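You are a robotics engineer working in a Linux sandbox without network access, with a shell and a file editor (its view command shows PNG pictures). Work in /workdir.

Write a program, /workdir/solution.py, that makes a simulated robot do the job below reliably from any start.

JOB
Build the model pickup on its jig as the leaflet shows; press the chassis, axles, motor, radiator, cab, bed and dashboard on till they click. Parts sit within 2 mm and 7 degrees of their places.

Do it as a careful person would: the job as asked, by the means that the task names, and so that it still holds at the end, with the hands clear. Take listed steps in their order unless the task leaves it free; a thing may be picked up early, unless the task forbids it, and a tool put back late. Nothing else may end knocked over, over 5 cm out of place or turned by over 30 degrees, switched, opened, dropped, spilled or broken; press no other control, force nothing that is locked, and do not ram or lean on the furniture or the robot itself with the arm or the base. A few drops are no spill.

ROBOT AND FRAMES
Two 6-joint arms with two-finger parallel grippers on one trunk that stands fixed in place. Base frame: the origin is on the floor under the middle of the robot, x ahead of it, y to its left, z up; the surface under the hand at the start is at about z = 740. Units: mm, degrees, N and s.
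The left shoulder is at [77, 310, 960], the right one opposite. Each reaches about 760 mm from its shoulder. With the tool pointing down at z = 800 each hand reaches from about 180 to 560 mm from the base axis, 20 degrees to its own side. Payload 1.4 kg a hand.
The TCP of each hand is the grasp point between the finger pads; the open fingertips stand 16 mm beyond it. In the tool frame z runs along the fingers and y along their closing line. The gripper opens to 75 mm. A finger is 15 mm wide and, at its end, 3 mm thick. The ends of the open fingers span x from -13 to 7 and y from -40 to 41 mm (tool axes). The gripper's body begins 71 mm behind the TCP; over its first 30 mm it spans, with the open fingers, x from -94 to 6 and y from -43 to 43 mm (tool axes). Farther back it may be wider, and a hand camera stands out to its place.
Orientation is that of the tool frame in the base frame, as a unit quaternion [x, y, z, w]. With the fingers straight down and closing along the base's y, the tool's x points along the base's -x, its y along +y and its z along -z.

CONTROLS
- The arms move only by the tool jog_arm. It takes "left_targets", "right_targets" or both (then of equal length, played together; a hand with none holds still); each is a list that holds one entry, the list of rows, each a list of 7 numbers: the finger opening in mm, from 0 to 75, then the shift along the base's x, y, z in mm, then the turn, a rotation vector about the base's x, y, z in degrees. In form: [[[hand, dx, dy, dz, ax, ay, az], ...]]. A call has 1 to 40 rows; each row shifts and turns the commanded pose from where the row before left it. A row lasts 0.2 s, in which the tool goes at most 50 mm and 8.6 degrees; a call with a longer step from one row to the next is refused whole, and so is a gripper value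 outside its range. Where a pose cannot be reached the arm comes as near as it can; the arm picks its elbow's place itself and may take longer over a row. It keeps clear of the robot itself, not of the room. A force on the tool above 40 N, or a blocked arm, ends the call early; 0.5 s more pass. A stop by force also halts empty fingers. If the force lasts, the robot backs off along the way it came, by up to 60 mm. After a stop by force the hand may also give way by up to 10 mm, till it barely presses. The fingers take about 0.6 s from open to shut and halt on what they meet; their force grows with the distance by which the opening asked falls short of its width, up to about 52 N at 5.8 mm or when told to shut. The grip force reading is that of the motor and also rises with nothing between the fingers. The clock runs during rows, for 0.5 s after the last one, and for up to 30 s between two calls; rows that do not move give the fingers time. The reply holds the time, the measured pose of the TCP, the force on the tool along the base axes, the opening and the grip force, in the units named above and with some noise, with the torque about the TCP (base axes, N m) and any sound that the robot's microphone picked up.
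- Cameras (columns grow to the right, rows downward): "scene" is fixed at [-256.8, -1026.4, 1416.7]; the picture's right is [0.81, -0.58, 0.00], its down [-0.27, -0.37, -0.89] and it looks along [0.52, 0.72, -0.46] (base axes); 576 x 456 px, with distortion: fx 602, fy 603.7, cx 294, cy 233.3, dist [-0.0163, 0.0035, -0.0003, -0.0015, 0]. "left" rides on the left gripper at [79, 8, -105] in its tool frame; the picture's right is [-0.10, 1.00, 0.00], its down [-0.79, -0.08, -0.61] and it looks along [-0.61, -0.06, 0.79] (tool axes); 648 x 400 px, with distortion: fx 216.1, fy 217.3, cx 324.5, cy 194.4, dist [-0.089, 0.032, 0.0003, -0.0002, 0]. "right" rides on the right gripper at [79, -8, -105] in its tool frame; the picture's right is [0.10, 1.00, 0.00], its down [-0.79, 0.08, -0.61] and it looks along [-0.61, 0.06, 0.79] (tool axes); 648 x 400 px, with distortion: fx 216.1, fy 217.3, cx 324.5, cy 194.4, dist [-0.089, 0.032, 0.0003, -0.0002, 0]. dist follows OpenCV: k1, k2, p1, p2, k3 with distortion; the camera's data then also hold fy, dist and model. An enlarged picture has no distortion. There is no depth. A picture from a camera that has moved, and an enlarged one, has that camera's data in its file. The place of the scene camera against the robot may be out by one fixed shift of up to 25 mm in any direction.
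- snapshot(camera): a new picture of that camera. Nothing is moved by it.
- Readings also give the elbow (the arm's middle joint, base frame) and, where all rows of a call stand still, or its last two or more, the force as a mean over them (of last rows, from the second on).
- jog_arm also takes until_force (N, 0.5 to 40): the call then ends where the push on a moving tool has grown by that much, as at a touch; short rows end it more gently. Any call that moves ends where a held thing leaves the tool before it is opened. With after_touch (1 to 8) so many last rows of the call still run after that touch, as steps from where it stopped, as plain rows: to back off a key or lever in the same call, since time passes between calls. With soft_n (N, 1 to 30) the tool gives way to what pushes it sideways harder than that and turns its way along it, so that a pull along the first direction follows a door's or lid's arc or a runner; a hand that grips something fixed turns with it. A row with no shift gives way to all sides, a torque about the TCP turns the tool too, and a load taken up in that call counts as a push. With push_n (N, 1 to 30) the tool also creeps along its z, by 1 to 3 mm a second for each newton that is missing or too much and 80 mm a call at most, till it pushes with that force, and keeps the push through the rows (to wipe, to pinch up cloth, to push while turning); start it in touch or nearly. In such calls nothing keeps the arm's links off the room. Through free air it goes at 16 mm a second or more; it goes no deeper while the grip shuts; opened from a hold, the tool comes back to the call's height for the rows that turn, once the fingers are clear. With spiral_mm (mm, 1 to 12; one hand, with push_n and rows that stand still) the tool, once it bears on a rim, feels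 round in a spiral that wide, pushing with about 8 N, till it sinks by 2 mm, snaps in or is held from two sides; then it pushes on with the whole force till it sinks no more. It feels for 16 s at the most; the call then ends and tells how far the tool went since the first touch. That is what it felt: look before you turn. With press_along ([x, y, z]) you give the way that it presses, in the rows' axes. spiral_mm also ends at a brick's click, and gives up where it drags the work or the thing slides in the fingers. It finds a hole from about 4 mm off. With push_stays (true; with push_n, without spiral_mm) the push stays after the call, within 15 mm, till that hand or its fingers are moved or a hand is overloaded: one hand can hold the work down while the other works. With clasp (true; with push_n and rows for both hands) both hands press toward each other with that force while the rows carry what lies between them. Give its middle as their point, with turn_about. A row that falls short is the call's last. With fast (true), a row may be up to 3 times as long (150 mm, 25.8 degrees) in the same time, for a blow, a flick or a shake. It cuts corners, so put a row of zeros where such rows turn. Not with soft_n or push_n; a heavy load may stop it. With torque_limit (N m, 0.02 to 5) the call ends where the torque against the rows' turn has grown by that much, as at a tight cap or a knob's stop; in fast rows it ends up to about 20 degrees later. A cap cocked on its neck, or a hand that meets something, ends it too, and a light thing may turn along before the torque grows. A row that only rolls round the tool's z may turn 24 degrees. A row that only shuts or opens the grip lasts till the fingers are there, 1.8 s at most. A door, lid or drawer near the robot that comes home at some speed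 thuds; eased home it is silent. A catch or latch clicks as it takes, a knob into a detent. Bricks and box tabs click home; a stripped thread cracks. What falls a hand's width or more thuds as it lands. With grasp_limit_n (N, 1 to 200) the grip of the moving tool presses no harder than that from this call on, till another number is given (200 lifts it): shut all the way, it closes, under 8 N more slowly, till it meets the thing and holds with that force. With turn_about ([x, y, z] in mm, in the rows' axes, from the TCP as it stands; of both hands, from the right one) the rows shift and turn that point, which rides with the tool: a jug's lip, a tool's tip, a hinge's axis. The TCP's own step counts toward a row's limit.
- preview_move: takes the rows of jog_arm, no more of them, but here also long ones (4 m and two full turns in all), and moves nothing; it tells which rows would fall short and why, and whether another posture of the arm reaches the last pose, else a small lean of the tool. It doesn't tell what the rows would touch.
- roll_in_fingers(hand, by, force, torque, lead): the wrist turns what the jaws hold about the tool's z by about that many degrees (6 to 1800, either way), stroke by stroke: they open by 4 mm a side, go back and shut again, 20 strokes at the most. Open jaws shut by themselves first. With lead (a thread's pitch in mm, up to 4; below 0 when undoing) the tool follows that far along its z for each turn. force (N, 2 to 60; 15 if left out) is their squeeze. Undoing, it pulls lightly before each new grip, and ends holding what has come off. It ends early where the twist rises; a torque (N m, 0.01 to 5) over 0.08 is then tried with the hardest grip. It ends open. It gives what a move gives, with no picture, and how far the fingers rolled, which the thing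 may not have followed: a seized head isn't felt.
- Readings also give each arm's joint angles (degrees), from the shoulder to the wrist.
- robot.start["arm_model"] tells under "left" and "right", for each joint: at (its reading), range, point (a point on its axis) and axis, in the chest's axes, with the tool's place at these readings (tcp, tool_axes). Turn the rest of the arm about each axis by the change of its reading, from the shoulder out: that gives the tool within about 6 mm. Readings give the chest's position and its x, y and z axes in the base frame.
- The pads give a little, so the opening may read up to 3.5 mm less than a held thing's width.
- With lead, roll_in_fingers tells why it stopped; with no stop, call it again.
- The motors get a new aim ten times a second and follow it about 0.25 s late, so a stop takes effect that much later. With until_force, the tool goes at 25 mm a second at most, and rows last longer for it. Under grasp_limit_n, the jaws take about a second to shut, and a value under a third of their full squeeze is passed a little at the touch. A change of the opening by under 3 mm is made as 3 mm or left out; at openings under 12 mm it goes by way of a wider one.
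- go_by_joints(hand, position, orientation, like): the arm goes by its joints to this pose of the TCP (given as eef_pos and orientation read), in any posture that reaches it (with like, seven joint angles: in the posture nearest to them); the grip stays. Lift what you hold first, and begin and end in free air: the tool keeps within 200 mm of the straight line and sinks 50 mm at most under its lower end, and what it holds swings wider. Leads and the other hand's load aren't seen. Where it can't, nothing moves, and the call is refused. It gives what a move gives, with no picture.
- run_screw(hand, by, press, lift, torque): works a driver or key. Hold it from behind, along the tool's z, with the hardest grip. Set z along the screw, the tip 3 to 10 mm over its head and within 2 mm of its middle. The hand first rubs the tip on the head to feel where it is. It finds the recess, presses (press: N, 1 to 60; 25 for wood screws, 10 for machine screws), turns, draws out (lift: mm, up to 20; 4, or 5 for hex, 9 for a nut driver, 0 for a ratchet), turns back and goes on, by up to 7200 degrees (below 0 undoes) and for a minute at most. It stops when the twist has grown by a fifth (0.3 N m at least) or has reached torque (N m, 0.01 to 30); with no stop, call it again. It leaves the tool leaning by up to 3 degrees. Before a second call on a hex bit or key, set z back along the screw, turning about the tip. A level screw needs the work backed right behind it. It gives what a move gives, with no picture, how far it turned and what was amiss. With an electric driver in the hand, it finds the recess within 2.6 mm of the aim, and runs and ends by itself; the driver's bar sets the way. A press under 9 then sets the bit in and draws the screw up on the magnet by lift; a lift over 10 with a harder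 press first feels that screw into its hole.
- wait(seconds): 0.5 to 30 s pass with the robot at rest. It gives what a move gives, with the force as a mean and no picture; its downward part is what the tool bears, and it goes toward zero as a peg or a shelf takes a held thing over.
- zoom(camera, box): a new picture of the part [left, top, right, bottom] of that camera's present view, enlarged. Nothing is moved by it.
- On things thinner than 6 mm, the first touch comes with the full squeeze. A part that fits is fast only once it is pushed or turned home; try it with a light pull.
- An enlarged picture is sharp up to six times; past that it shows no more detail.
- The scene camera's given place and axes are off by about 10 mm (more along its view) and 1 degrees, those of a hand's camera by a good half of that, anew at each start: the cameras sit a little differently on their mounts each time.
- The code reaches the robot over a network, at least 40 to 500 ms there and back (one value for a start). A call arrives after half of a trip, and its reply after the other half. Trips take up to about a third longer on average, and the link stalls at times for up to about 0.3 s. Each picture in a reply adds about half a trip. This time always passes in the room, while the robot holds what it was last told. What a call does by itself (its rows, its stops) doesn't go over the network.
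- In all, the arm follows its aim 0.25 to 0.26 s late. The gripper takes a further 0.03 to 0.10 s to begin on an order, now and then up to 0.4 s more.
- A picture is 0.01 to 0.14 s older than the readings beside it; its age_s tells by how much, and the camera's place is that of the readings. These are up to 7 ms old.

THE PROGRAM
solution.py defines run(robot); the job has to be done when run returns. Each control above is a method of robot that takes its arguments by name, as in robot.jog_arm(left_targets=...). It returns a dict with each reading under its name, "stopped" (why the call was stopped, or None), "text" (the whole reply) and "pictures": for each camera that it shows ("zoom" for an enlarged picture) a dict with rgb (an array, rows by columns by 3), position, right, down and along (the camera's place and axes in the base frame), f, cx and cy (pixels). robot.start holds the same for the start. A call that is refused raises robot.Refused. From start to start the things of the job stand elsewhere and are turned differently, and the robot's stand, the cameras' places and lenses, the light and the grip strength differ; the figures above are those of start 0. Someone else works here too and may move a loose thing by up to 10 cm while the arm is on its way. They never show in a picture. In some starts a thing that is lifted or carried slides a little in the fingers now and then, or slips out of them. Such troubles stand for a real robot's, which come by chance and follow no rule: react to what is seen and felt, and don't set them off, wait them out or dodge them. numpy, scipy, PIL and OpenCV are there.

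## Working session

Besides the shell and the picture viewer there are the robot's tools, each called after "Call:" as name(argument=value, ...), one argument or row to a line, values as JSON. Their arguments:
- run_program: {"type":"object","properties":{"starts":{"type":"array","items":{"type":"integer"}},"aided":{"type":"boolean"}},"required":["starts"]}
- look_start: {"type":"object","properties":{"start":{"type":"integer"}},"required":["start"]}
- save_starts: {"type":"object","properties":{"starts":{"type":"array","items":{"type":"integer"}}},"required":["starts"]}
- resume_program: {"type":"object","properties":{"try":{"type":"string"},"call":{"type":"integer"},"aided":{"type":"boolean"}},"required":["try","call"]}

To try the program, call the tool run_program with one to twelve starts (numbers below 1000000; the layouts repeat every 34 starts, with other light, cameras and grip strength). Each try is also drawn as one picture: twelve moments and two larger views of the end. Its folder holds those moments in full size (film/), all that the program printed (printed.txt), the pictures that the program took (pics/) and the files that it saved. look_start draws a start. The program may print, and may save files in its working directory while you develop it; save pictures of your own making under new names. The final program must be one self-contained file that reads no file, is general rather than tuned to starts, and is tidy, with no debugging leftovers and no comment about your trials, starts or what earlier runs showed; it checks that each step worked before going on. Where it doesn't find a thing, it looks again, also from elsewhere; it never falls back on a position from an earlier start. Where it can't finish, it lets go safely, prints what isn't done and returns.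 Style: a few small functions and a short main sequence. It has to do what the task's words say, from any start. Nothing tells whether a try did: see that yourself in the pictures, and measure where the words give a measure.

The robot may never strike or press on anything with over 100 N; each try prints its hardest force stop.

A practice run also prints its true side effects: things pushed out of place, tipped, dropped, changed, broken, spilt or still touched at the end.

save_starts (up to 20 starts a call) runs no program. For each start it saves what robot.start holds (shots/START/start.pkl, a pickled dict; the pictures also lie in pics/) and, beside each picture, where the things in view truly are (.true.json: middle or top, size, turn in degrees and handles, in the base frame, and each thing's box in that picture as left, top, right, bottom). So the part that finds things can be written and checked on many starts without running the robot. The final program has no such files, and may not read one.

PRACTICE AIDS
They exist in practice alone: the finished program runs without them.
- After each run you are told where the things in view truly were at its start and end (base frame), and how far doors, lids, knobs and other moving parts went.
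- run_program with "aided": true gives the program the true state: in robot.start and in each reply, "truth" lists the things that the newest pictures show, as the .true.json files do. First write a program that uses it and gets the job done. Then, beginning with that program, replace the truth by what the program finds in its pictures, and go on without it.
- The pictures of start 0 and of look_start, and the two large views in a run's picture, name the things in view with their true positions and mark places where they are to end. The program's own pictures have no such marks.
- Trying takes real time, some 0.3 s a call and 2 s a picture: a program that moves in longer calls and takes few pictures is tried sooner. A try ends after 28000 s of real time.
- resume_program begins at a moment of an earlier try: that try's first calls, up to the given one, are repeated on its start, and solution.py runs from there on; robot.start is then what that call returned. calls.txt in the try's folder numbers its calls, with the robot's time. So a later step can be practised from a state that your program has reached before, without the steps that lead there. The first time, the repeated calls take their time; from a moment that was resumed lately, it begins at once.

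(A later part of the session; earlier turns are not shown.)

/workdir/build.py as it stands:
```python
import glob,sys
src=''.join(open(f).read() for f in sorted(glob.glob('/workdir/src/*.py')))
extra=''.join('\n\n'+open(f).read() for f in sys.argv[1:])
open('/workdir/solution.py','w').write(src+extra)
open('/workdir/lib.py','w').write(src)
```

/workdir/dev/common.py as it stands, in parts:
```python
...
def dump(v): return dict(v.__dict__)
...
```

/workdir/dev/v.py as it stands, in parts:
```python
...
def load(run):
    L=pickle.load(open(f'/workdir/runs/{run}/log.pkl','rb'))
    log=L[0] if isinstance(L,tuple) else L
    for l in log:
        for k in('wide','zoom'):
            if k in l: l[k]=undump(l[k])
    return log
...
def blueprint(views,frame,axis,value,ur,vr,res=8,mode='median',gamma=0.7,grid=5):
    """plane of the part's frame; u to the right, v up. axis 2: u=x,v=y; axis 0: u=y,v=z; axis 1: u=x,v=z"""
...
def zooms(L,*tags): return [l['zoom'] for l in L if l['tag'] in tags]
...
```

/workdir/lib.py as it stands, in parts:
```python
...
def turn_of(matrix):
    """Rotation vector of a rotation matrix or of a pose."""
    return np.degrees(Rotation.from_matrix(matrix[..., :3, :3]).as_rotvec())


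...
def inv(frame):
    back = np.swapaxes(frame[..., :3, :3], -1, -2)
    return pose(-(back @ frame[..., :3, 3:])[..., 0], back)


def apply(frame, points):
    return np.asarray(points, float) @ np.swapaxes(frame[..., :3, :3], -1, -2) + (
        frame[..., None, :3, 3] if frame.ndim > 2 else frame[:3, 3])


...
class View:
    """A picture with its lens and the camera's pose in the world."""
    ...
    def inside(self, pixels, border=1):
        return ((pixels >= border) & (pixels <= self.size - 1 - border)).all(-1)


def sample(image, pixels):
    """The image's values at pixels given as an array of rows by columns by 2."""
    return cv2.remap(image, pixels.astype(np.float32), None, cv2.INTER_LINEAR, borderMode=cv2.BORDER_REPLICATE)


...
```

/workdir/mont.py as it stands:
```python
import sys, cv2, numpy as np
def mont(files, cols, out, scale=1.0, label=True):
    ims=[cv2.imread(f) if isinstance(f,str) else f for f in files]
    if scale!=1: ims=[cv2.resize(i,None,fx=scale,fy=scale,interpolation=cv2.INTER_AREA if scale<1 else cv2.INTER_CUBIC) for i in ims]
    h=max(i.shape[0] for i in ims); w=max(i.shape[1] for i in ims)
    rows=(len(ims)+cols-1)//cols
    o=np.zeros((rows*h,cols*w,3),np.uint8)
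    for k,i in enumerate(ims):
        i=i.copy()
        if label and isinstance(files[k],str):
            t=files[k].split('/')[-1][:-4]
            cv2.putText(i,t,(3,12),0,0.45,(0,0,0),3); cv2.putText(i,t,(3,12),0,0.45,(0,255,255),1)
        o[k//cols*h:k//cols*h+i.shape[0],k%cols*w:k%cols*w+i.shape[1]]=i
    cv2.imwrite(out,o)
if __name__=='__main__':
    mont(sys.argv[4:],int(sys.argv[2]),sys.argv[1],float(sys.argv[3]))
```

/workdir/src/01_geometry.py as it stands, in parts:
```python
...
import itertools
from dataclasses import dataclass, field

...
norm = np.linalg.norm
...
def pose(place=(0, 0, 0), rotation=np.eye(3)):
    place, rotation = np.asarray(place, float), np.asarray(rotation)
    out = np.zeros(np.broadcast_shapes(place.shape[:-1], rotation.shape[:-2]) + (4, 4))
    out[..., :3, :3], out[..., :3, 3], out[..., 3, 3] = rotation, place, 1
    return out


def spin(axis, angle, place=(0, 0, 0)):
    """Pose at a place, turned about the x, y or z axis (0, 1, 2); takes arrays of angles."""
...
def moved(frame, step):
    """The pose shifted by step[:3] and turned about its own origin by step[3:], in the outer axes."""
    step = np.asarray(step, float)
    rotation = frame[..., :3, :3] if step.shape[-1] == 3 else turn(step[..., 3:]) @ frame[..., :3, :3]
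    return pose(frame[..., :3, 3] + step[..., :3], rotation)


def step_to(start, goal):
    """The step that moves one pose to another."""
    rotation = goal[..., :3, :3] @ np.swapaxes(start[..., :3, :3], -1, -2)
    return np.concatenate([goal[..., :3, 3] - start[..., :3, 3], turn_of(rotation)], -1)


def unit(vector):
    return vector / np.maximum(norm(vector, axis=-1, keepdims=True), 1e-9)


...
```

View /workdir/m.png

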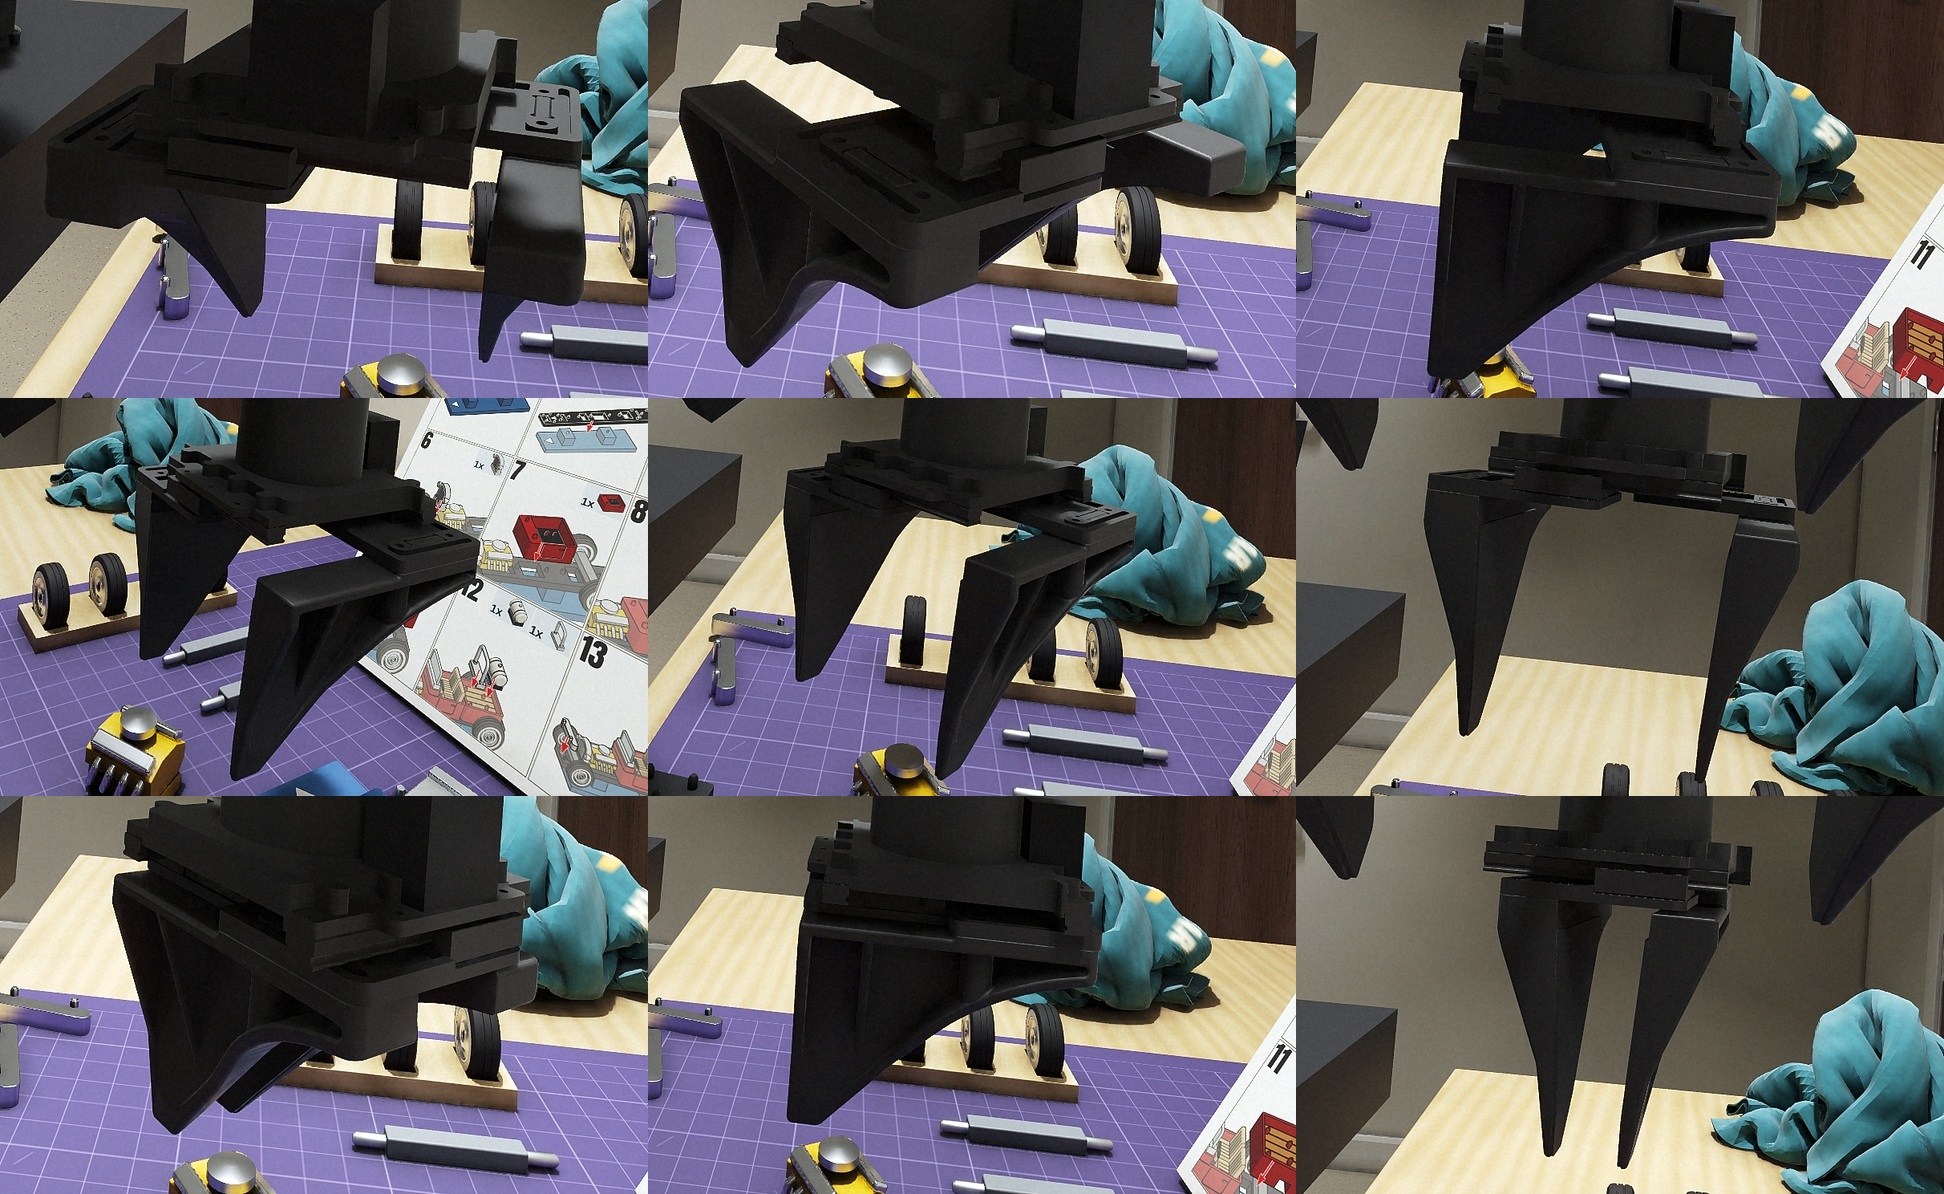

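```bash
cd /workdir && python3 - <<'E'
import sys;sys.path.insert(0,'dev')
from v import *
B=load('009_start16')
H=[l for l in B if l['tag']=='hand']
ims=[]
for i in (4,6,14):
    l=H[i];c=apply(inv(l['other']),l['zoom'].camera[:3,3]);print(i,c)
    ims.append(blueprint([l['zoom']],l['other'],1,np.sign(c[1])*l['gap']/2,(-100,20),(-110,25),4,gamma=0.5))
for i in (8,18,9):
    l=H[i];c=apply(inv(l['other']),l['zoom'].camera[:3,3]);print(i,c)
    ims.append(blueprint([l['zoom']],l['other'],0,5,(-75,75),(-110,25),4,gamma=0.5))
mont(ims,3,'m.png')
print(H[0]['mount'][:3,3])
E
```

```text
4 [  -4.83 -276.84 -147.49]
6 [ 209.57 -183.1  -144.3 ]
14 [  -8.11 -277.62 -139.43]
8 [271.09 -46.37 -90.99]
18 [272.53 -46.59 -82.95]
9 [ 238.9   113.63 -113.5 ]
[  75.67    8.08 -110.04]
```

View /workdir/m.png

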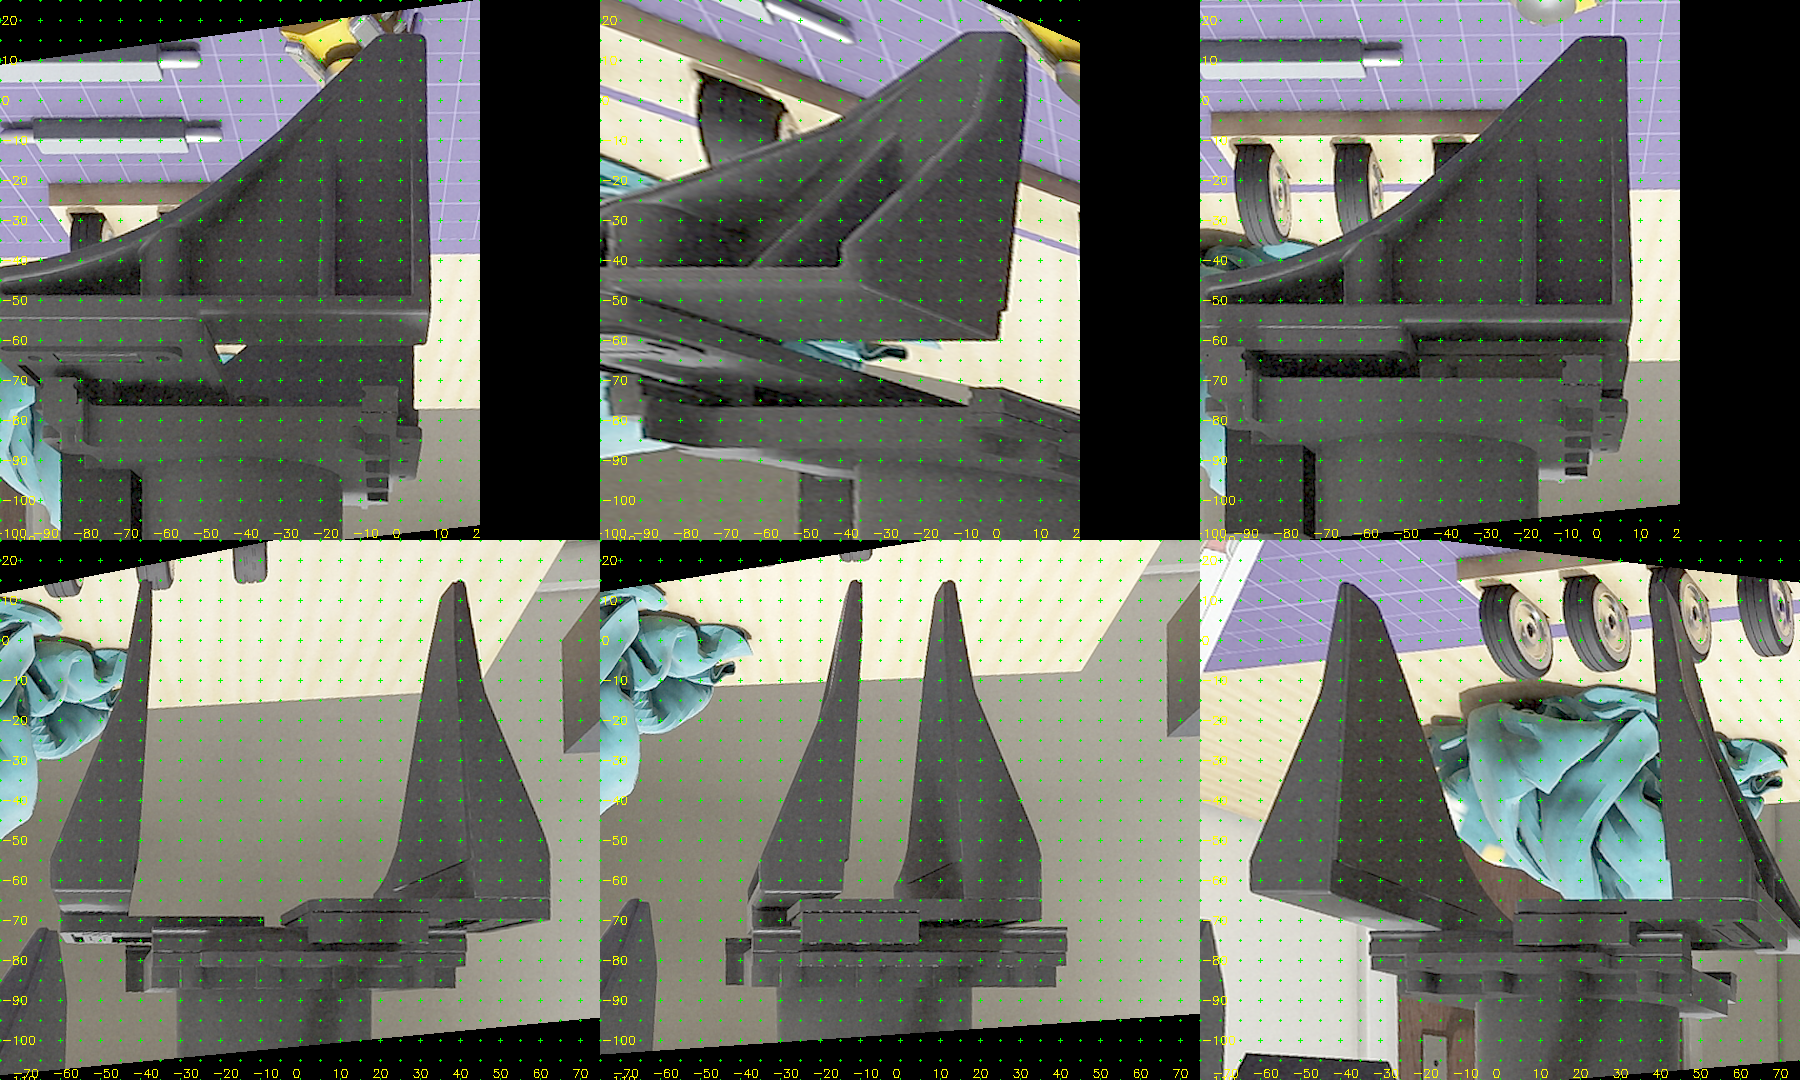

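```bash
cd /workdir && git init -q 2>/dev/null; mv src/03_arm.py src/05_arm.py; cat > src/03_shapes.py <<'E'


# ---------------------------------------------------------------- shapes made of convex pieces

class Solid:
    """A convex piece of one colour."""

    def __init__(self, corners, colour):
        corners = np.array(corners, float).reshape(-1, 3)
        self.hull, self.colour, self.corners = ConvexHull(corners), colour, corners
        self.planes = np.unique(self.hull.equations.round(4) + 0.0, axis=0)
        self.middle = (corners.min(0) + corners.max(0)) / 2
        self.half = np.ptp(corners, axis=0) / 2

    def depth(self, points):
        """How far points lie outside (below zero: inside)."""
        return (points @ self.planes[:, :3].T + self.planes[:, 3]).max(-1)

    def edges(self, spacing):
        """Points along its edges, each with the length it stands for, its direction and its two faces' normals."""
        found = []
        for facet, neighbours in enumerate(self.hull.neighbors):
            for k, other in enumerate(neighbours):
                first, second = self.hull.equations[[facet, other], :3]
                if facet < other and first @ second < 0.9995:
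                    start, end = self.corners[np.delete(self.hull.simplices[facet], k)]
                    length = norm(end - start)
                    count = int(length / spacing) + 1
                    along = unit(np.cross(first, second))
                    found += [np.r_[start + (end - start) * (i + 0.5) / count, length / count, along, first, second]
                              for i in range(count)]
        return np.array(found)

    def skin(self, spacing, rng):
        """Points spread evenly over its faces, with their normals."""
        a, b, c = np.moveaxis(self.corners[self.hull.simplices], 1, 0)
        areas = np.cumsum(norm(np.cross(b - a, c - a), axis=1) / 2)
        facet = np.searchsorted(areas, np.arange(rng.uniform() * spacing ** 2, areas[-1], spacing ** 2))
        u, v = (np.outer(np.arange(len(facet)), [0.7548777, 0.5698403]) % 1).T[:, :, None]
        u, v = np.where(u + v > 1, 1 - u, u), np.where(u + v > 1, 1 - v, v)
        return np.c_[a[facet] + u * (b - a)[facet] + v * (c - a)[facet], self.hull.equations[facet, :3]]

    def blocks(self, points, rays):
        """Whether it lies on the rays that run from the points to points + rays."""
        height = points @ self.planes[:, :3].T + self.planes[:, 3] + 0.05
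        rate = rays @ self.planes[:, :3].T
        crossing = -height / np.where(abs(rate) < 1e-9, 1e-9, rate)
        entering = rate <= -1e-9
        return np.where(entering, crossing, 0).max(1).clip(0) < np.where(entering, 1, crossing).min(1).clip(None, 1)


class Shape:
    """A rigid thing: points on its edges and on its skin, in its own frame."""

    def __init__(self, *groups):
        self.solids = [solid for group in groups for solid in group]
        self.corners = np.vstack([solid.corners for solid in self.solids])
        self.middles = np.array([solid.middle for solid in self.solids])
        self.halves = np.array([solid.half for solid in self.solids])
        self.middle = (self.corners.min(0) + self.corners.max(0)) / 2
        self.radius = norm(self.corners - self.middle, axis=1).max()

    def depth(self, points, reach=5.0, colour=None):
        """How far points lie outside of it, up to the reach."""
        depth = np.full(len(points), reach)
        for solid in self.solids:
            if colour in (None, solid.colour):
                near = np.flatnonzero((abs(points - solid.middle) < solid.half + reach).all(1))
                depth[near] = np.minimum(depth[near], solid.depth(points[near]))
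        return depth

    @cached_property
    def edges(self):
        """Edge points on the outside: place (3), length, direction (3), two normals (6), and whether it is a crease."""
        found = []
        for solid in self.solids:
            edges = solid.edges(1.5 if self.radius < 60 else 2.5)
            place, along, first, second = edges[:, :3], edges[:, 4:7], edges[:, 7:10], edges[:, 10:13]
            shown, seam = np.zeros((2, len(edges)), bool)
            for normal, onward in ((first, np.cross(along, first)), (second, np.cross(second, along))):
                bare = self.depth(place + 0.03 * normal - 0.1 * onward, 1) > 0
                beyond = place + 0.3 * onward
                seam |= bare & (self.depth(beyond - 0.2 * normal, 1, solid.colour) < 0) & (self.depth(beyond + 0.2 * normal, 1) > 0)
                shown |= bare
            found.append(np.c_[edges, (first * second).sum(1) < 0.75][shown & ~seam])
        return np.vstack(found)

    @cached_property
    def skin(self):
        """Points on the outside: place (3), normal (3), the area each stands for, and its colour."""
        rng, spacing = np.random.default_rng(0), 2.0 if self.radius < 60 else 3.0
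        points = np.vstack([np.c_[skin, np.tile((spacing ** 2, solid.colour), (len(skin), 1))]
                            for solid in self.solids for skin in [solid.skin(spacing, rng)]])
        return points[self.depth(points[:, :3] + 0.03 * points[:, 3:6], 1) > 0]

    def hides(self, points, eye):
        """Which points it hides from an eye, all in its own frame."""
        rays = eye - points
        ways, hidden = unit(rays), np.zeros(len(points), bool)
        ahead = ways @ self.middles.T - (ways * points).sum(1)[:, None]
        apart = (self.middles ** 2).sum(1) - 2 * points @ self.middles.T + (points ** 2).sum(1)[:, None]
        near = apart - np.maximum(ahead, 0) ** 2 < (self.halves ** 2).sum(1)
        for k in np.flatnonzero(near.any(0)):
            tried = np.flatnonzero(near[:, k] & ~hidden)
            hidden[tried] = self.solids[k].blocks(points[tried], rays[tried])
        return hidden

    def seen_edges(self, eye, every=1):
        """The creases and outlines that show from an eye in its own frame."""
        edges = self.edges[::every]
        rays = eye - edges[:, :3]
        first, second = (rays * edges[:, 7:10]).sum(1) > 0, (rays * edges[:, 10:13]).sum(1) > 0
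        edges = edges[np.where(edges[:, 13] > 0, first | second, first != second)]
        return edges[~self.hides(edges[:, :3] + 0.03 * (edges[:, 7:10] + edges[:, 10:13]), eye)]

    def seen_skin(self, eye, every=1):
        skin = self.skin[::every]
        skin = skin[((eye - skin[:, :3]) * skin[:, 3:6]).sum(1) > 0]
        return skin[~self.hides(skin[:, :3], eye)]


BLACK, WHITE, CHROME, GREY, RED, YELLOW, TAN, WOOD, BLUE, GLASS = range(10)


def box(xs, ys, zs, colour):
    return [Solid(list(itertools.product(xs, ys, zs)), colour)]


def prism(outline, axis, ends, colour):
    """An outline in the plane of the other two axes, drawn out along an axis."""
    return [Solid([np.insert(np.array(outline, float), axis, end, 1) for end in ends], colour)]


def rounded(xs, ys, radii):
    """Outline of a rectangle with round corners: one radius, or one for the low and one for the high x."""
    return [(x + r * sx * (np.cos(a) - 1), y + r * sy * (np.sin(a) - 1)) for x, sx, r in zip(xs, (-1, 1), np.ones(2) * radii)
            for y, sy in zip(ys, (-1, 1)) for a in np.radians([0, 30, 60, 90])]


def cushion(xs, ys, zs, radius, frame, colour):
    """A box with all edges rounded."""
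    rings = [np.insert(rounded(np.add(xs, (cut, -cut)), np.add(ys, (cut, -cut)), radius - cut), 2, z + way * rise, 1)
             for z, way in zip(zs, (1, -1)) for cut, rise in radius * np.array([(0, 1), (0.13, 0.5), (0.5, 0.13), (1, 0)])]
    return [Solid(apply(frame, np.unique(np.vstack(rings).round(6), axis=0)), colour)]


def ring(middle, axis, radius, sides):
    across = unit(np.cross(axis, X if abs(axis[0]) < 0.9 else Y))
    angles = np.linspace(0, 2 * np.pi, sides, endpoint=False)[:, None]
    return middle + radius * (1 + 3.3 / sides ** 2) * (np.cos(angles) * across + np.sin(angles) * np.cross(axis, across))


def lathe(place, axis, profile, colour, sides=12):
    """A body of revolution; its profile lists (height, radius)."""
    return [Solid([ring(place + height * axis, axis, radius, sides) for height, radius in profile], colour)]


def tube(path, radius, colour):
    path = np.array(path, float)
    ways = unit(np.diff(path, axis=0))
    rings = [ring(point, way, radius, 12) for point, way in zip(path, unit(np.r_[ways[:1], ways] + np.r_[ways, ways[-1:]]))]
    return [Solid(pair, colour) for pair in zip(rings, rings[1:])]


def arch(half_width, foot, top, bend):
    """Path of a hoop in the plane x = 0."""
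    side = [(0, half_width, foot)] + [(0, half_width + bend * (np.cos(a) - 1), top + bend * (np.sin(a) - 1))
                                      for a in np.radians([0, 22.5, 45, 67.5, 90])]
    return np.r_[side, np.multiply(side, (1, -1, 1))[::-1]]


def pegs(height, colour, *places):
    """Tapered pegs; each place is (x, y, radius)."""
    return [solid for x, y, r in places for solid in lathe((x, y, height), Z, [(0, r), (4, r), (6, r - 0.9)], colour)]
E
sed -i 's/^from dataclasses import dataclass, field/from dataclasses import dataclass, field\nfrom functools import cached_property, lru_cache/' src/01_geometry.py
cat > src/04_parts.py <<'E'


# ---------------------------------------------------------------- the kit (x ahead, y left, z up from the foot)

def jig_shape():
    return Shape(box((-100, 100), (-35, 35), (0, 10), BLUE), box((33, 57), (-20, 20), (10, 34), BLUE),
                 box((-57, -33), (-20, 20), (10, 34), BLUE), pegs(34, GREY, (45, 0, 2.8), (-45, 0, 2.2)),
                 prism([(74, 13), (74, -13), (94.5, 0)], 2, (10, 10.15), WHITE))


def chassis_shape():
    bars = [(-93.8, -80), (-62.7, -28.4), (2.3, 13.8), (29.4, 64.8), (74.5, 103.8)]
    studs = [(x, side * y, 2.3) for x, y in ((117, 12), (-117, 12), (98, 16), (-88, 16)) for side in (1, -1)]
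    keys = [(81, 10, 2.7), (81, -10, 2), (59, 0, 2.7), (35, 0, 2), (8, 0, 2.7), (-34, 0, 2), (-56, 0, 2.7), (-102, 0, 2)]
    return Shape(prism(rounded((-123, -97), (-22, 22), (3, 0)), 2, (0, 10), BLACK),
                 prism(rounded((110.3, 123), (-22, 22), (0, 3)), 2, (0, 10), BLACK),
                 *(box((-97, 110.3), ys, (0, 10), BLACK) for ys in ((-22, -14), (14, 22))),
                 *(box(xs, (-14, 14), (0, 10), BLACK) for xs in bars), pegs(10, BLACK, *studs, *keys),
                 prism([(87.6, 8), (87.6, -8), (103.3, 0)], 2, (10, 10.15), WHITE))


def axle_shape():
    return Shape(box((-6, 6), (-36, 36), (0, 10), GREY),
                 *(lathe((0, 0, 5), way, [(36, 3), (48, 3), (50, 2)], CHROME) for way in (Y, -Y)))


def wheel_shape():
    tyre = [(-8, 19.5), (-6, 22), (-3, 23), (3, 23), (6, 22), (8, 19.5)]
    return Shape(lathe((0, 0, 0), Y, tyre, BLACK, 32), lathe((0, 0, 0), Y, [(-8.1, 17.5), (8.1, 17.5)], WHITE, 32),
                 lathe((0, 0, 0), Y, [(-8.2, 13), (8.2, 13)], CHROME, 32))


def motor_shape():
    block = [(side * y, z) for y, z in ((12, 9), (18, 18), (18, 23), (6, 29)) for side in (1, -1)]
    covers = [cushion((-19, 19), (-4.5, 4.5), (0, 4), 1.2, spin(0, -side * 27, (0, side * 12, 26)), CHROME) for side in (1, -1)]
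    pipes = [tube([(x, side * 16, 18), (x, side * 20.5, 17), (x - 2, side * 20.5, 4)], 1.8, CHROME)
             for x in (-13.5, -4.5, 4.5, 13.5) for side in (1, -1)]
    return Shape(box((-22, 22), (-13, 13), (0, 9), YELLOW), prism(block, 0, (-21, 21), YELLOW), *covers, *pipes,
                 lathe((0, 0, 0), Z, [(33, 9), (36.5, 9), (38, 1)], CHROME, 24))


def radiator_shape():
    outline = [(side * y, z) for y, z in ((17, 8), (17, 31), (15.5, 35), (12, 38), (6, 40), (0, 41)) for side in (1, -1)]
    lamps = [lathe((0, side * 22, 29), X, [(-6, 2), (1, 5), (7, 5.5)], CHROME, 16) for side in (1, -1)]
    return Shape(box((-6.5, 6.5), (-17, 17), (0, 8), CHROME), prism(outline, 0, (-5, 5), CHROME), *lamps)


def cab_shape():
    return Shape(prism(rounded((14, 31), (-29, 29), (0, 3)), 2, (0, 32), RED),
                 prism(rounded((-31, -28), (-29, 29), (3, 0)), 2, (0, 32), RED),
                 *(box((-28, 14), ys, (0, 32), RED) for ys in ((-29, -26), (26, 29))),
                 box((-28, 14), (-26, 26), (0, 10), BLACK), pegs(32, RED, (22.5, 18, 2.7), (22.5, -18, 2)),
                 pegs(10, RED, *((x, y, r) for x, r in ((-10, 2.3), (-21, 1.8)) for y in (13, -13))))


def seat_shape():
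    return Shape(cushion((-11, 11), (-11, 11), (-1, 12), 2, pose(), TAN),
                 cushion((-3, 3), (-11, 11), (0, 24), 2.2, spin(1, -8, (-8, 0, 11)), TAN))


def dashboard_shape():
    rim = [(0, 8 * np.cos(a), 8 * np.sin(a)) for a in np.radians(np.arange(0, 361, 22.5))]
    return Shape(prism(rounded((-8.5, 8.5), (-29, 29), 2), 2, (0, 12), RED), pegs(12, RED, (0, 18, 2.1), (0, -18, 2.1)),
                 tube(apply(spin(1, 15, (-15, 13, 9)), rim), 1.2, BLACK), tube([(-8.5, 13, 7), (-15, 13, 9)], 1.2, BLACK))


def windshield_shape():
    rake = spin(1, -8, (0, 0, 8))
    return Shape(box((-5, 5), (-27, 27), (0, 8), CHROME), tube(apply(rake, arch(24.5, 0, 20.5, 4)), 1.7, CHROME),
                 [Solid(apply(rake, list(itertools.product((-0.5, 0.5), (-23.5, 23.5), (0, 19.5)))), GLASS)])


def bed_shape():
    return Shape(prism(rounded((29, 32), (-29, 29), (0, 2)), 2, (0, 34), RED),
                 prism(rounded((-32, -29), (-29, 29), (2, 0)), 2, (0, 34), RED),
                 *(box((-29, 29), ys, (11, 34), RED) for ys in ((-29, -26), (26, 29))),
                 box((-29, -17), (-29, 29), (0, 11), RED), box((-1, 29), (-29, 29), (0, 11), RED),
                 box((-29, 29), (-26, 26), (11, 22), WOOD),
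                 pegs(22, RED, *((x, side * y, 2.3) for x, y in ((20, 16), (-14, 10)) for side in (1, -1))))


def tank_shape():
    return Shape(box((-8, 8), (-15, 15), (0, 8), BLACK),
                 lathe((0, 0, 15.5), Y, [(-19, 6), (-16, 10), (16, 10), (19, 6)], WHITE, 24),
                 *(lathe((0, y, 15.5), Y, [(-1, 10.3), (1, 10.3)], BLACK, 24) for y in (-9, 9)),
                 lathe((0, 0, 0), Z, [(25, 2.5), (28, 2.5)], CHROME))


def roll_bar_shape():
    return Shape(box((-7, 7), (-23.5, 23.5), (0, 8), CHROME), tube(arch(19.5, 8, 44, 8), 3, CHROME),
                 *(lathe((0, y, 0), Z, [(8, 3.6), (11, 3.6)], CHROME) for y in (-19.5, 19.5)))


def bumper_shape():
    return Shape(prism(rounded((-6, 6), (-33, 33), 5), 2, (0, 12), CHROME),
                 *(lathe((6.5, y, 0), Z, [(1, 1), (3, 2.4), (14, 2.4), (16, 1)], CHROME) for y in (-20, 20)))


def rack_shape():
    return Shape(box((-87, 87), (-24, 24), (0, 12), WOOD))
E
cat > src/06_fitting.py <<'E'


# ---------------------------------------------------------------- fitting shapes to pictures

def tones(view):
    """The picture on a scale on which an edge is about as strong in a shadow as in the light."""
    if not hasattr(view, "tones"):
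        view.tones = np.log(cv2.GaussianBlur(view.rgb.astype(np.float32), (0, 0), 0.8) + 25)
    return view.tones


def in_sight(view, points, around):
    """Which world points lie in the picture and are not hidden by the (shape, pose) pairs around."""
    eye, seen = view.camera[:3, 3], view.inside(view.pixels(points), 3)
    for shape, frame in [*around, *getattr(view, "hand", ())]:
        back, tried = inv(frame), np.flatnonzero(seen)
        seen[tried] = ~shape.hides(apply(back, points[tried]), apply(back, eye))
    return seen


def edge_profiles(shape, frame, view, around, reach, step, most):
    """For the shape's edge points in a view: their weights, how a step of its pose moves them across their
    edges, and how clear an edge the picture has at each offset across them (offsets in mm at the shape)."""
    edges = shape.seen_edges(apply(inv(frame), view.camera[:3, 3]))
    edges = edges[::len(edges) // most + 1]
    points = apply(frame, edges[:, :3])
    seen = in_sight(view, points, around)
    edges, points = edges[seen], points[seen]
    if len(points) < 3:
        return np.zeros(0), np.zeros((0, 6)), np.zeros((0, 2 * round(reach / step) + 1), np.float32)
    along, ways = edges[:, 4:7] @ frame[:3, :3].T, unit(points - view.camera[:3, 3])
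    across = unit(np.cross(along, ways))
    pixels = view.pixels(points)
    per_across, per_along = view.pixels(points + across) - pixels, view.pixels(points + np.cross(ways, across)) - pixels
    scale = np.median(norm(per_across, axis=1))
    offsets = np.arange(-round(reach / step) - 1, round(reach / step) + 2) * step
    image = tones(view) if step * scale < 1.5 else cv2.GaussianBlur(tones(view), (0, 0), 0.5 * step * scale)
    line = pixels[:, None] + per_across[:, None] * offsets[:, None]
    lanes = [sample(image, line + per_along[:, None] * k * max(0.5, 1.5 / scale)) for k in (-1, 0, 1)]
    slope = norm(sum(lane[:, 2:] - lane[:, :-2] for lane in lanes), axis=2) / 6 * max(1, 1 / (step * scale))
    wobble = norm((lanes[0] - lanes[2])[:, 1:-1], axis=2) / 3
    floor = cv2.blur(slope, (2 * round(max(0.8, 5 / scale) / step) + 1, 1))
    clear = np.maximum(slope - 0.8 * floor - 0.5 * wobble, 0) * view.inside(line[:, 1:-1])
    weight = np.minimum(edges[:, 3], 1.5) * norm(np.cross(along, ways), axis=1)
    lever = points - apply(frame, shape.middle)
    return weight, np.c_[across, np.radians(np.cross(lever, across))], clear / (clear + 0.04)


def gather_profiles(shape, frame, views, around, reach, step, most):
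    return map(np.concatenate, zip(*(edge_profiles(shape, frame, view, around, reach, step, most) for view in views)))


def stepped(shape, frame, step):
    """The pose after a step about the shape's middle."""
    return moved(frame @ pose(shape.middle), step) @ pose(-shape.middle)


def search_edges(shape, frame, views, spread, around):
    """The pose within the spread (a covariance) at which the shape's edges best meet those of the pictures."""
    sigma = np.sqrt(np.diag(spread))
    reach = min(2.5 * np.hypot(sigma[:3].max(), np.radians(sigma[3:].max()) * shape.radius), 12) + 0.5
    step = max(reach / 30, 0.15)
    weight, jacobian, clear = gather_profiles(shape, frame, views, around, reach, step, 500 // len(views) + 60)
    if len(weight) < 10:
        return frame
    rng, root = np.random.default_rng(0), np.linalg.cholesky(spread)
    start = np.arange(len(weight)) * (clear.shape[1] + 2)
    best = np.zeros((1, 6))
    for width, count in ((1, 1500), (0.35, 700), (0.15, 500), (0.06, 400)):
        blurred = cv2.GaussianBlur(cv2.dilate(clear, np.ones((1, 2 * round(width * reach / step / 14) + 1))), (0, 0),
                                   0.5 + width * reach / step / 20, sigmaY=1e-3)
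        table = np.pad(blurred - blurred.mean(1, keepdims=True), ((0, 0), (1, 1))).ravel()
        tries = np.r_[best, best[rng.integers(len(best), size=count)] + width * rng.normal(size=(count, 6))]
        offsets = np.rint((tries @ (jacobian @ root / step).T).clip(-clear.shape[1] // 2, clear.shape[1] // 2 + 1)).astype(int)
        score = table[offsets + start + clear.shape[1] // 2 + 1] @ weight / weight.sum() - 0.002 * (tries ** 2).sum(1)
        best = tries[np.argsort(-score)[:12]]
    return stepped(shape, frame, root @ best[0])


def settle_edges(shape, frame, views, guess, spread, around):
    """Least squares on the nearest edges. Gives the pose, its covariance and the share of edges that were found."""
    scale = max(view.focal[0] / norm(view.camera[:3, 3] - frame[:3, 3]) for view in views)
    step, prior = max(0.1, 0.5 / scale), np.linalg.inv(spread)
    weight, jacobian, clear = gather_profiles(shape, frame, views, around, 14 * step, step, 500)
    if len(weight) < 10:
        return frame, spread, 0.0
    offsets, change = np.arange(-14, 15) * step, np.zeros(6)
    off_guess = step_to(guess @ pose(shape.middle), frame @ pose(shape.middle))
    for width in np.array([5, 5, 4, 4, 3, 3, 2.5, 2.5, 2.5, 2.5]) * step:
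        near = clear ** 2 * np.exp(-0.5 * ((offsets - (jacobian @ change)[:, None]) / width) ** 2)
        found, trust = near @ offsets / (near.sum(1) + 1e-9), weight * near.max(1) / (4 * step) ** 2
        information = jacobian.T @ (jacobian * trust[:, None]) + prior
        change = np.linalg.solve(information, jacobian.T @ (trust * found) - prior @ off_guess)
    return stepped(shape, frame, change), np.linalg.inv(information), weight @ np.sqrt(near.max(1)) / weight.sum()


def fit(shape, guess, views, spread, around=()):
    frame = search_edges(shape, guess, views, spread, around)
    frame = settle_edges(shape, frame, views, guess, spread, around)[0]
    return settle_edges(shape, frame, views, guess, spread, around)


def doubt(*sigmas):
    return np.diag(np.square(sigmas, dtype=float))
E
cat >> dev/v.py <<'E'
def overlay(view,things,flip=True,gamma=0.8,col=(0,255,0),crop=None):
    im=(255*(view.rgb[...,::-1]/255)**gamma).astype(np.uint8).copy()
    for k,(shape,frame) in enumerate(things):
        e=shape.seen_edges(apply(inv(frame),view.camera[:3,3]));P=apply(frame,e[:,:3])
        ok=in_sight(view,P,[t for j,t in enumerate(things) if j!=k]);T=e[:,4:7]@frame[:3,:3].T*e[:,3:4]*0.22
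        for a,b in zip(view.pixels(P-T)[ok],view.pixels(P+T)[ok]):
            cv2.line(im,tuple((a*16).round().astype(int).tolist()),tuple((b*16).round().astype(int).tolist()),col,1,cv2.LINE_AA,4)
    if crop:
        c=view.pixels(apply(things[0][1],things[0][0].middle));h=np.array(crop)//2
        c=np.clip(c,h,view.size-h).astype(int);im=im[c[1]-h[1]:c[1]+h[1],c[0]-h[0]:c[0]+h[0]]
    return np.ascontiguousarray(im[::-1,::-1]) if flip else im
def close0(tag):
    C=pickle.load(open('/workdir/close0.pkl','rb'))
    return [View(l['zooms'][0],l['W']) for l in C if l['tag']==tag and l['good']]
E
cat > dev/sets.py <<'E'
from v import *
A=load('009_start11');B=load('009_start16')
def near(L,tag,p): return [l['zoom'] for l in L if l['tag']==tag and norm(l['p'][:2]-p)<15]
def T(x,y,yaw,z=0): return spin(2,yaw,(x,y,z))
SETS=dict(
 jig=(zooms(A,'jigF','jigR')+zooms(B,'jigF','jigR'),T(215.5,0,90)),
 chassis=(zooms(A,'chassis-1','chassis0','chassis1'),T(85.4,0.2,90)),
 axle=(near(A,'axle',(135,-38)),T(135,-38,4)),
 wheel=(zooms(B,'wheel'),T(147,301,90,27)),
 motor=(zooms(A,'motor'),T(146,195,-90)),
 radiator=(zooms(B,'shell'),T(299.5,48,-171,7)@spin(1,90)),
 cab=(zooms(A,'cab'),T(250,-160,135)),
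 seat=(near(B,'seat',(230,-203)),T(230,-203,95)),
 dashboard=(zooms(A,'dash'),T(58,-205,160)),
 windshield=(zooms(A,'windshield'),T(161,-234,-111)),
 bed=(close0('bed'),T(268,-335,-30)),
 tank=(close0('tank'),T(103,-378,118)),
 roll_bar=(zooms(B,'bar'),T(166,-345,-107)),
 bumper=(near(A,'bumper',(65,167)),T(65,167,-106)),
 rack=(zooms(B,'wheel'),T(216,301,0)))
E
python3 build.py && python3 - <<'E'
import sys;sys.path.insert(0,'dev')
from sets import *
import time,lib
ims=[]
for n,(V,F) in SETS.items():
    t=time.time();S=getattr(lib,n+'_shape')();S.edges;S.skin;t1=time.time()-t
    v=max(V,key=lambda v:unit(v.camera[:3,3]-F[:3,3])[2])
    print(n,len(S.solids),len(S.edges),len(S.skin),round(t1,2),len(V));ims.append(overlay(v,[(S,F)]))
mont(ims,5,'m.png',0.6)
E
```

```text
jig 6 0 0 0.02 32
chassis 26 0 0 0.13 21
axle 3 0 0 0.01 9
wheel 3 0 0 0.05 8
motor 21 0 0 0.14 9
radiator 4 0 0 0.02 5
cab 11 0 0 0.05 8
seat 2 0 0 0.03 8
dashboard 20 0 0 0.08 5
windshield 13 0 0 0.05 8
bed 11 0 0 0.05 9
tank 5 0 0 0.03 9
roll_bar 14 0 0 0.06 8
bumper 3 0 0 0.02 5
rack 1 0 0 0.01 8
```

View /workdir/m.png

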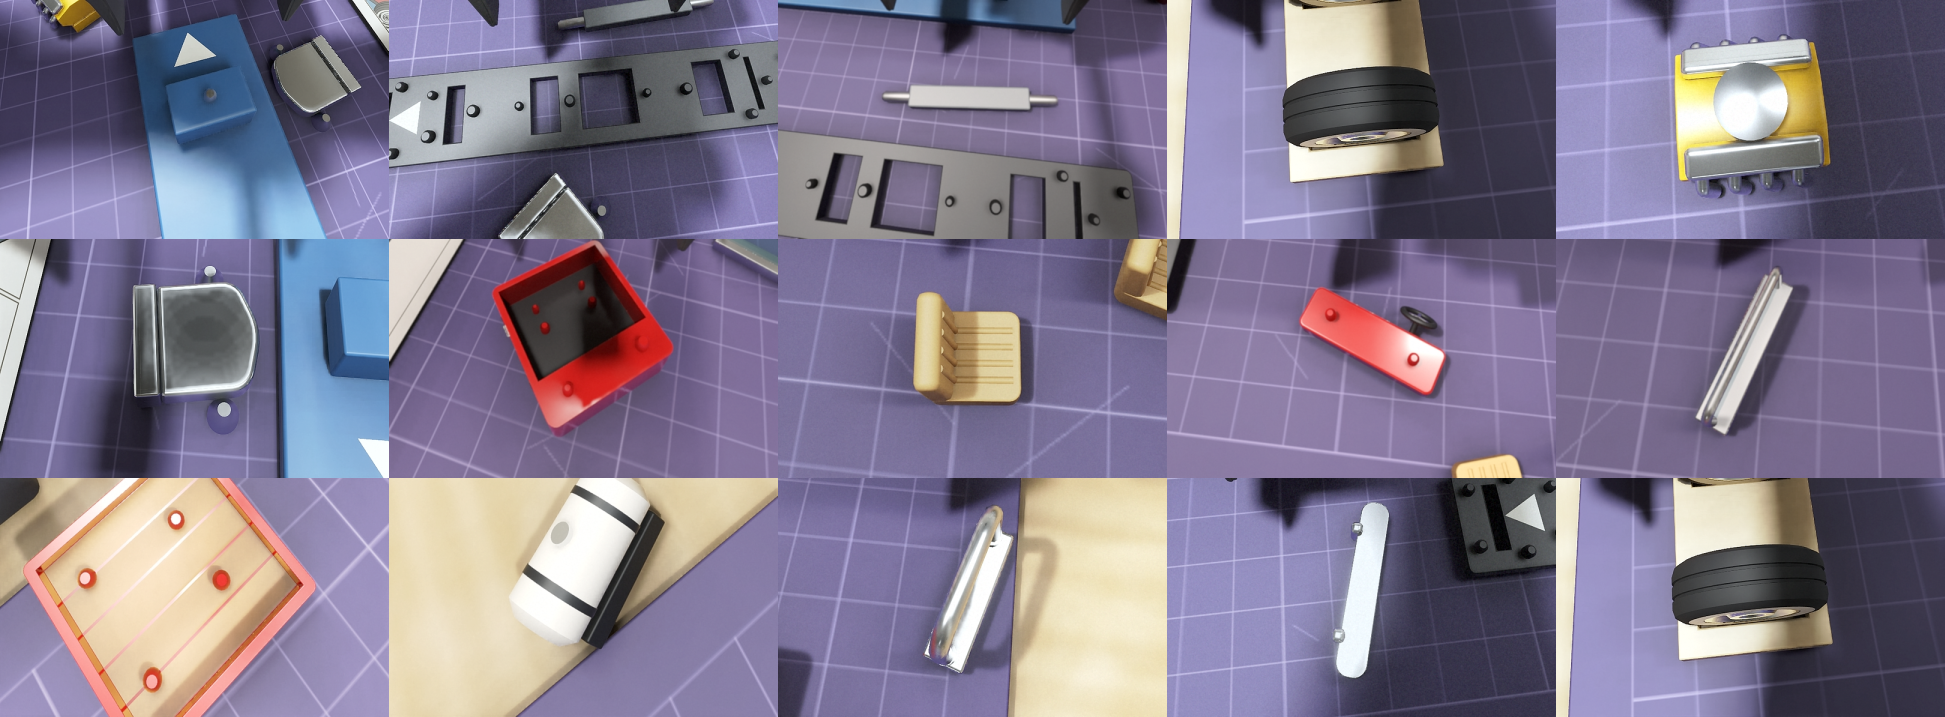

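```bash
cd /workdir && sed -i 's/depth = np.full(len(points), reach)/depth = np.full(len(points), float(reach))/' src/03_shapes.py && cat > dev/fitall.py <<'E'
from sets import *
import time,lib,os
P=pickle.load(open('/workdir/dev/poses.pkl','rb')) if os.path.exists('/workdir/dev/poses.pkl') else {}
def refit(n,wide=False,F=None):
    V,F0=SETS[n];S=getattr(lib,n+'_shape')();F=P.get(n,F0) if F is None else F;t=time.time()
    tilt=10 if n in('tank','radiator','wheel','bed') else 0.02
    if wide: F=fit(S,F,V,doubt(4,4,3 if tilt>1 else .02,tilt,tilt,8))[0]
    F,C,q=fit(S,F,V,doubt(1,1,1 if tilt>1 else .02,tilt/5,tilt/5,2));P[n]=F
    print(n,F[:3,3],turn_of(F),round(q,2),round(time.time()-t,2));pickle.dump(P,open('/workdir/dev/poses.pkl','wb'))
    return S,V,F
if __name__=='__main__':
    ims=[]
    for n in SETS:
        S,V,F=refit(n,True,SETS[n][1])
        v=max(V,key=lambda v:unit(v.camera[:3,3]-F[:3,3])[2]);ims.append(overlay(v,[(S,F)]))
    mont(ims,5,'m.png',0.6)
E
python3 build.py && python3 dev/fitall.py
```

```text
jig [215.27   0.13   0.  ] [ 0.06 -0.03 89.97] 0.54 0.45
chassis [85.37  0.3   0.16] [ 0.03 -0.03 89.94] 0.69 0.55
axle [134.06 -35.39  -0.04] [ 0.   -0.    4.19] 0.55 0.18
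wheel [146.23 302.42  27.54] [ 1.67 -0.17 90.09] 0.7 0.2
motor [146.32 195.54  -0.01] [  0.     0.   -90.02] 0.32 0.36
radiator [298.32  51.06   7.37] [ 122.36    9.38 -123.09] 0.5 0.12
cab [ 248.62 -162.57   -0.03] [ -0.01  -0.01 135.74] 0.23 0.24
seat [ 230. -203.    0.] [ 0.  0. 95.] 0.0 0.03
dashboard [  60.47 -209.45   -0.02] [ -0.    -0.   158.55] 0.45 0.16
windshield [ 160.23 -234.21    0.03] [  -0.      0.   -111.25] 0.51 0.16
bed [ 263.85 -334.28   -0.11] [ -4.34  12.46 -32.71] 0.15 0.23
tank [ 103.54 -376.66   -1.72] [  3.17  -5.47 117.58] 0.41 0.16
roll_bar [ 165.82 -345.     -0.02] [  -0.    -0.  -107.5] 0.44 0.17
bumper [ 64.33 166.49  -0.09] [   0.     -0.   -105.76] 0.51 0.09
rack [216.44 300.51   0.02] [-0.    0.01  0.07] 0.54 0.08
```

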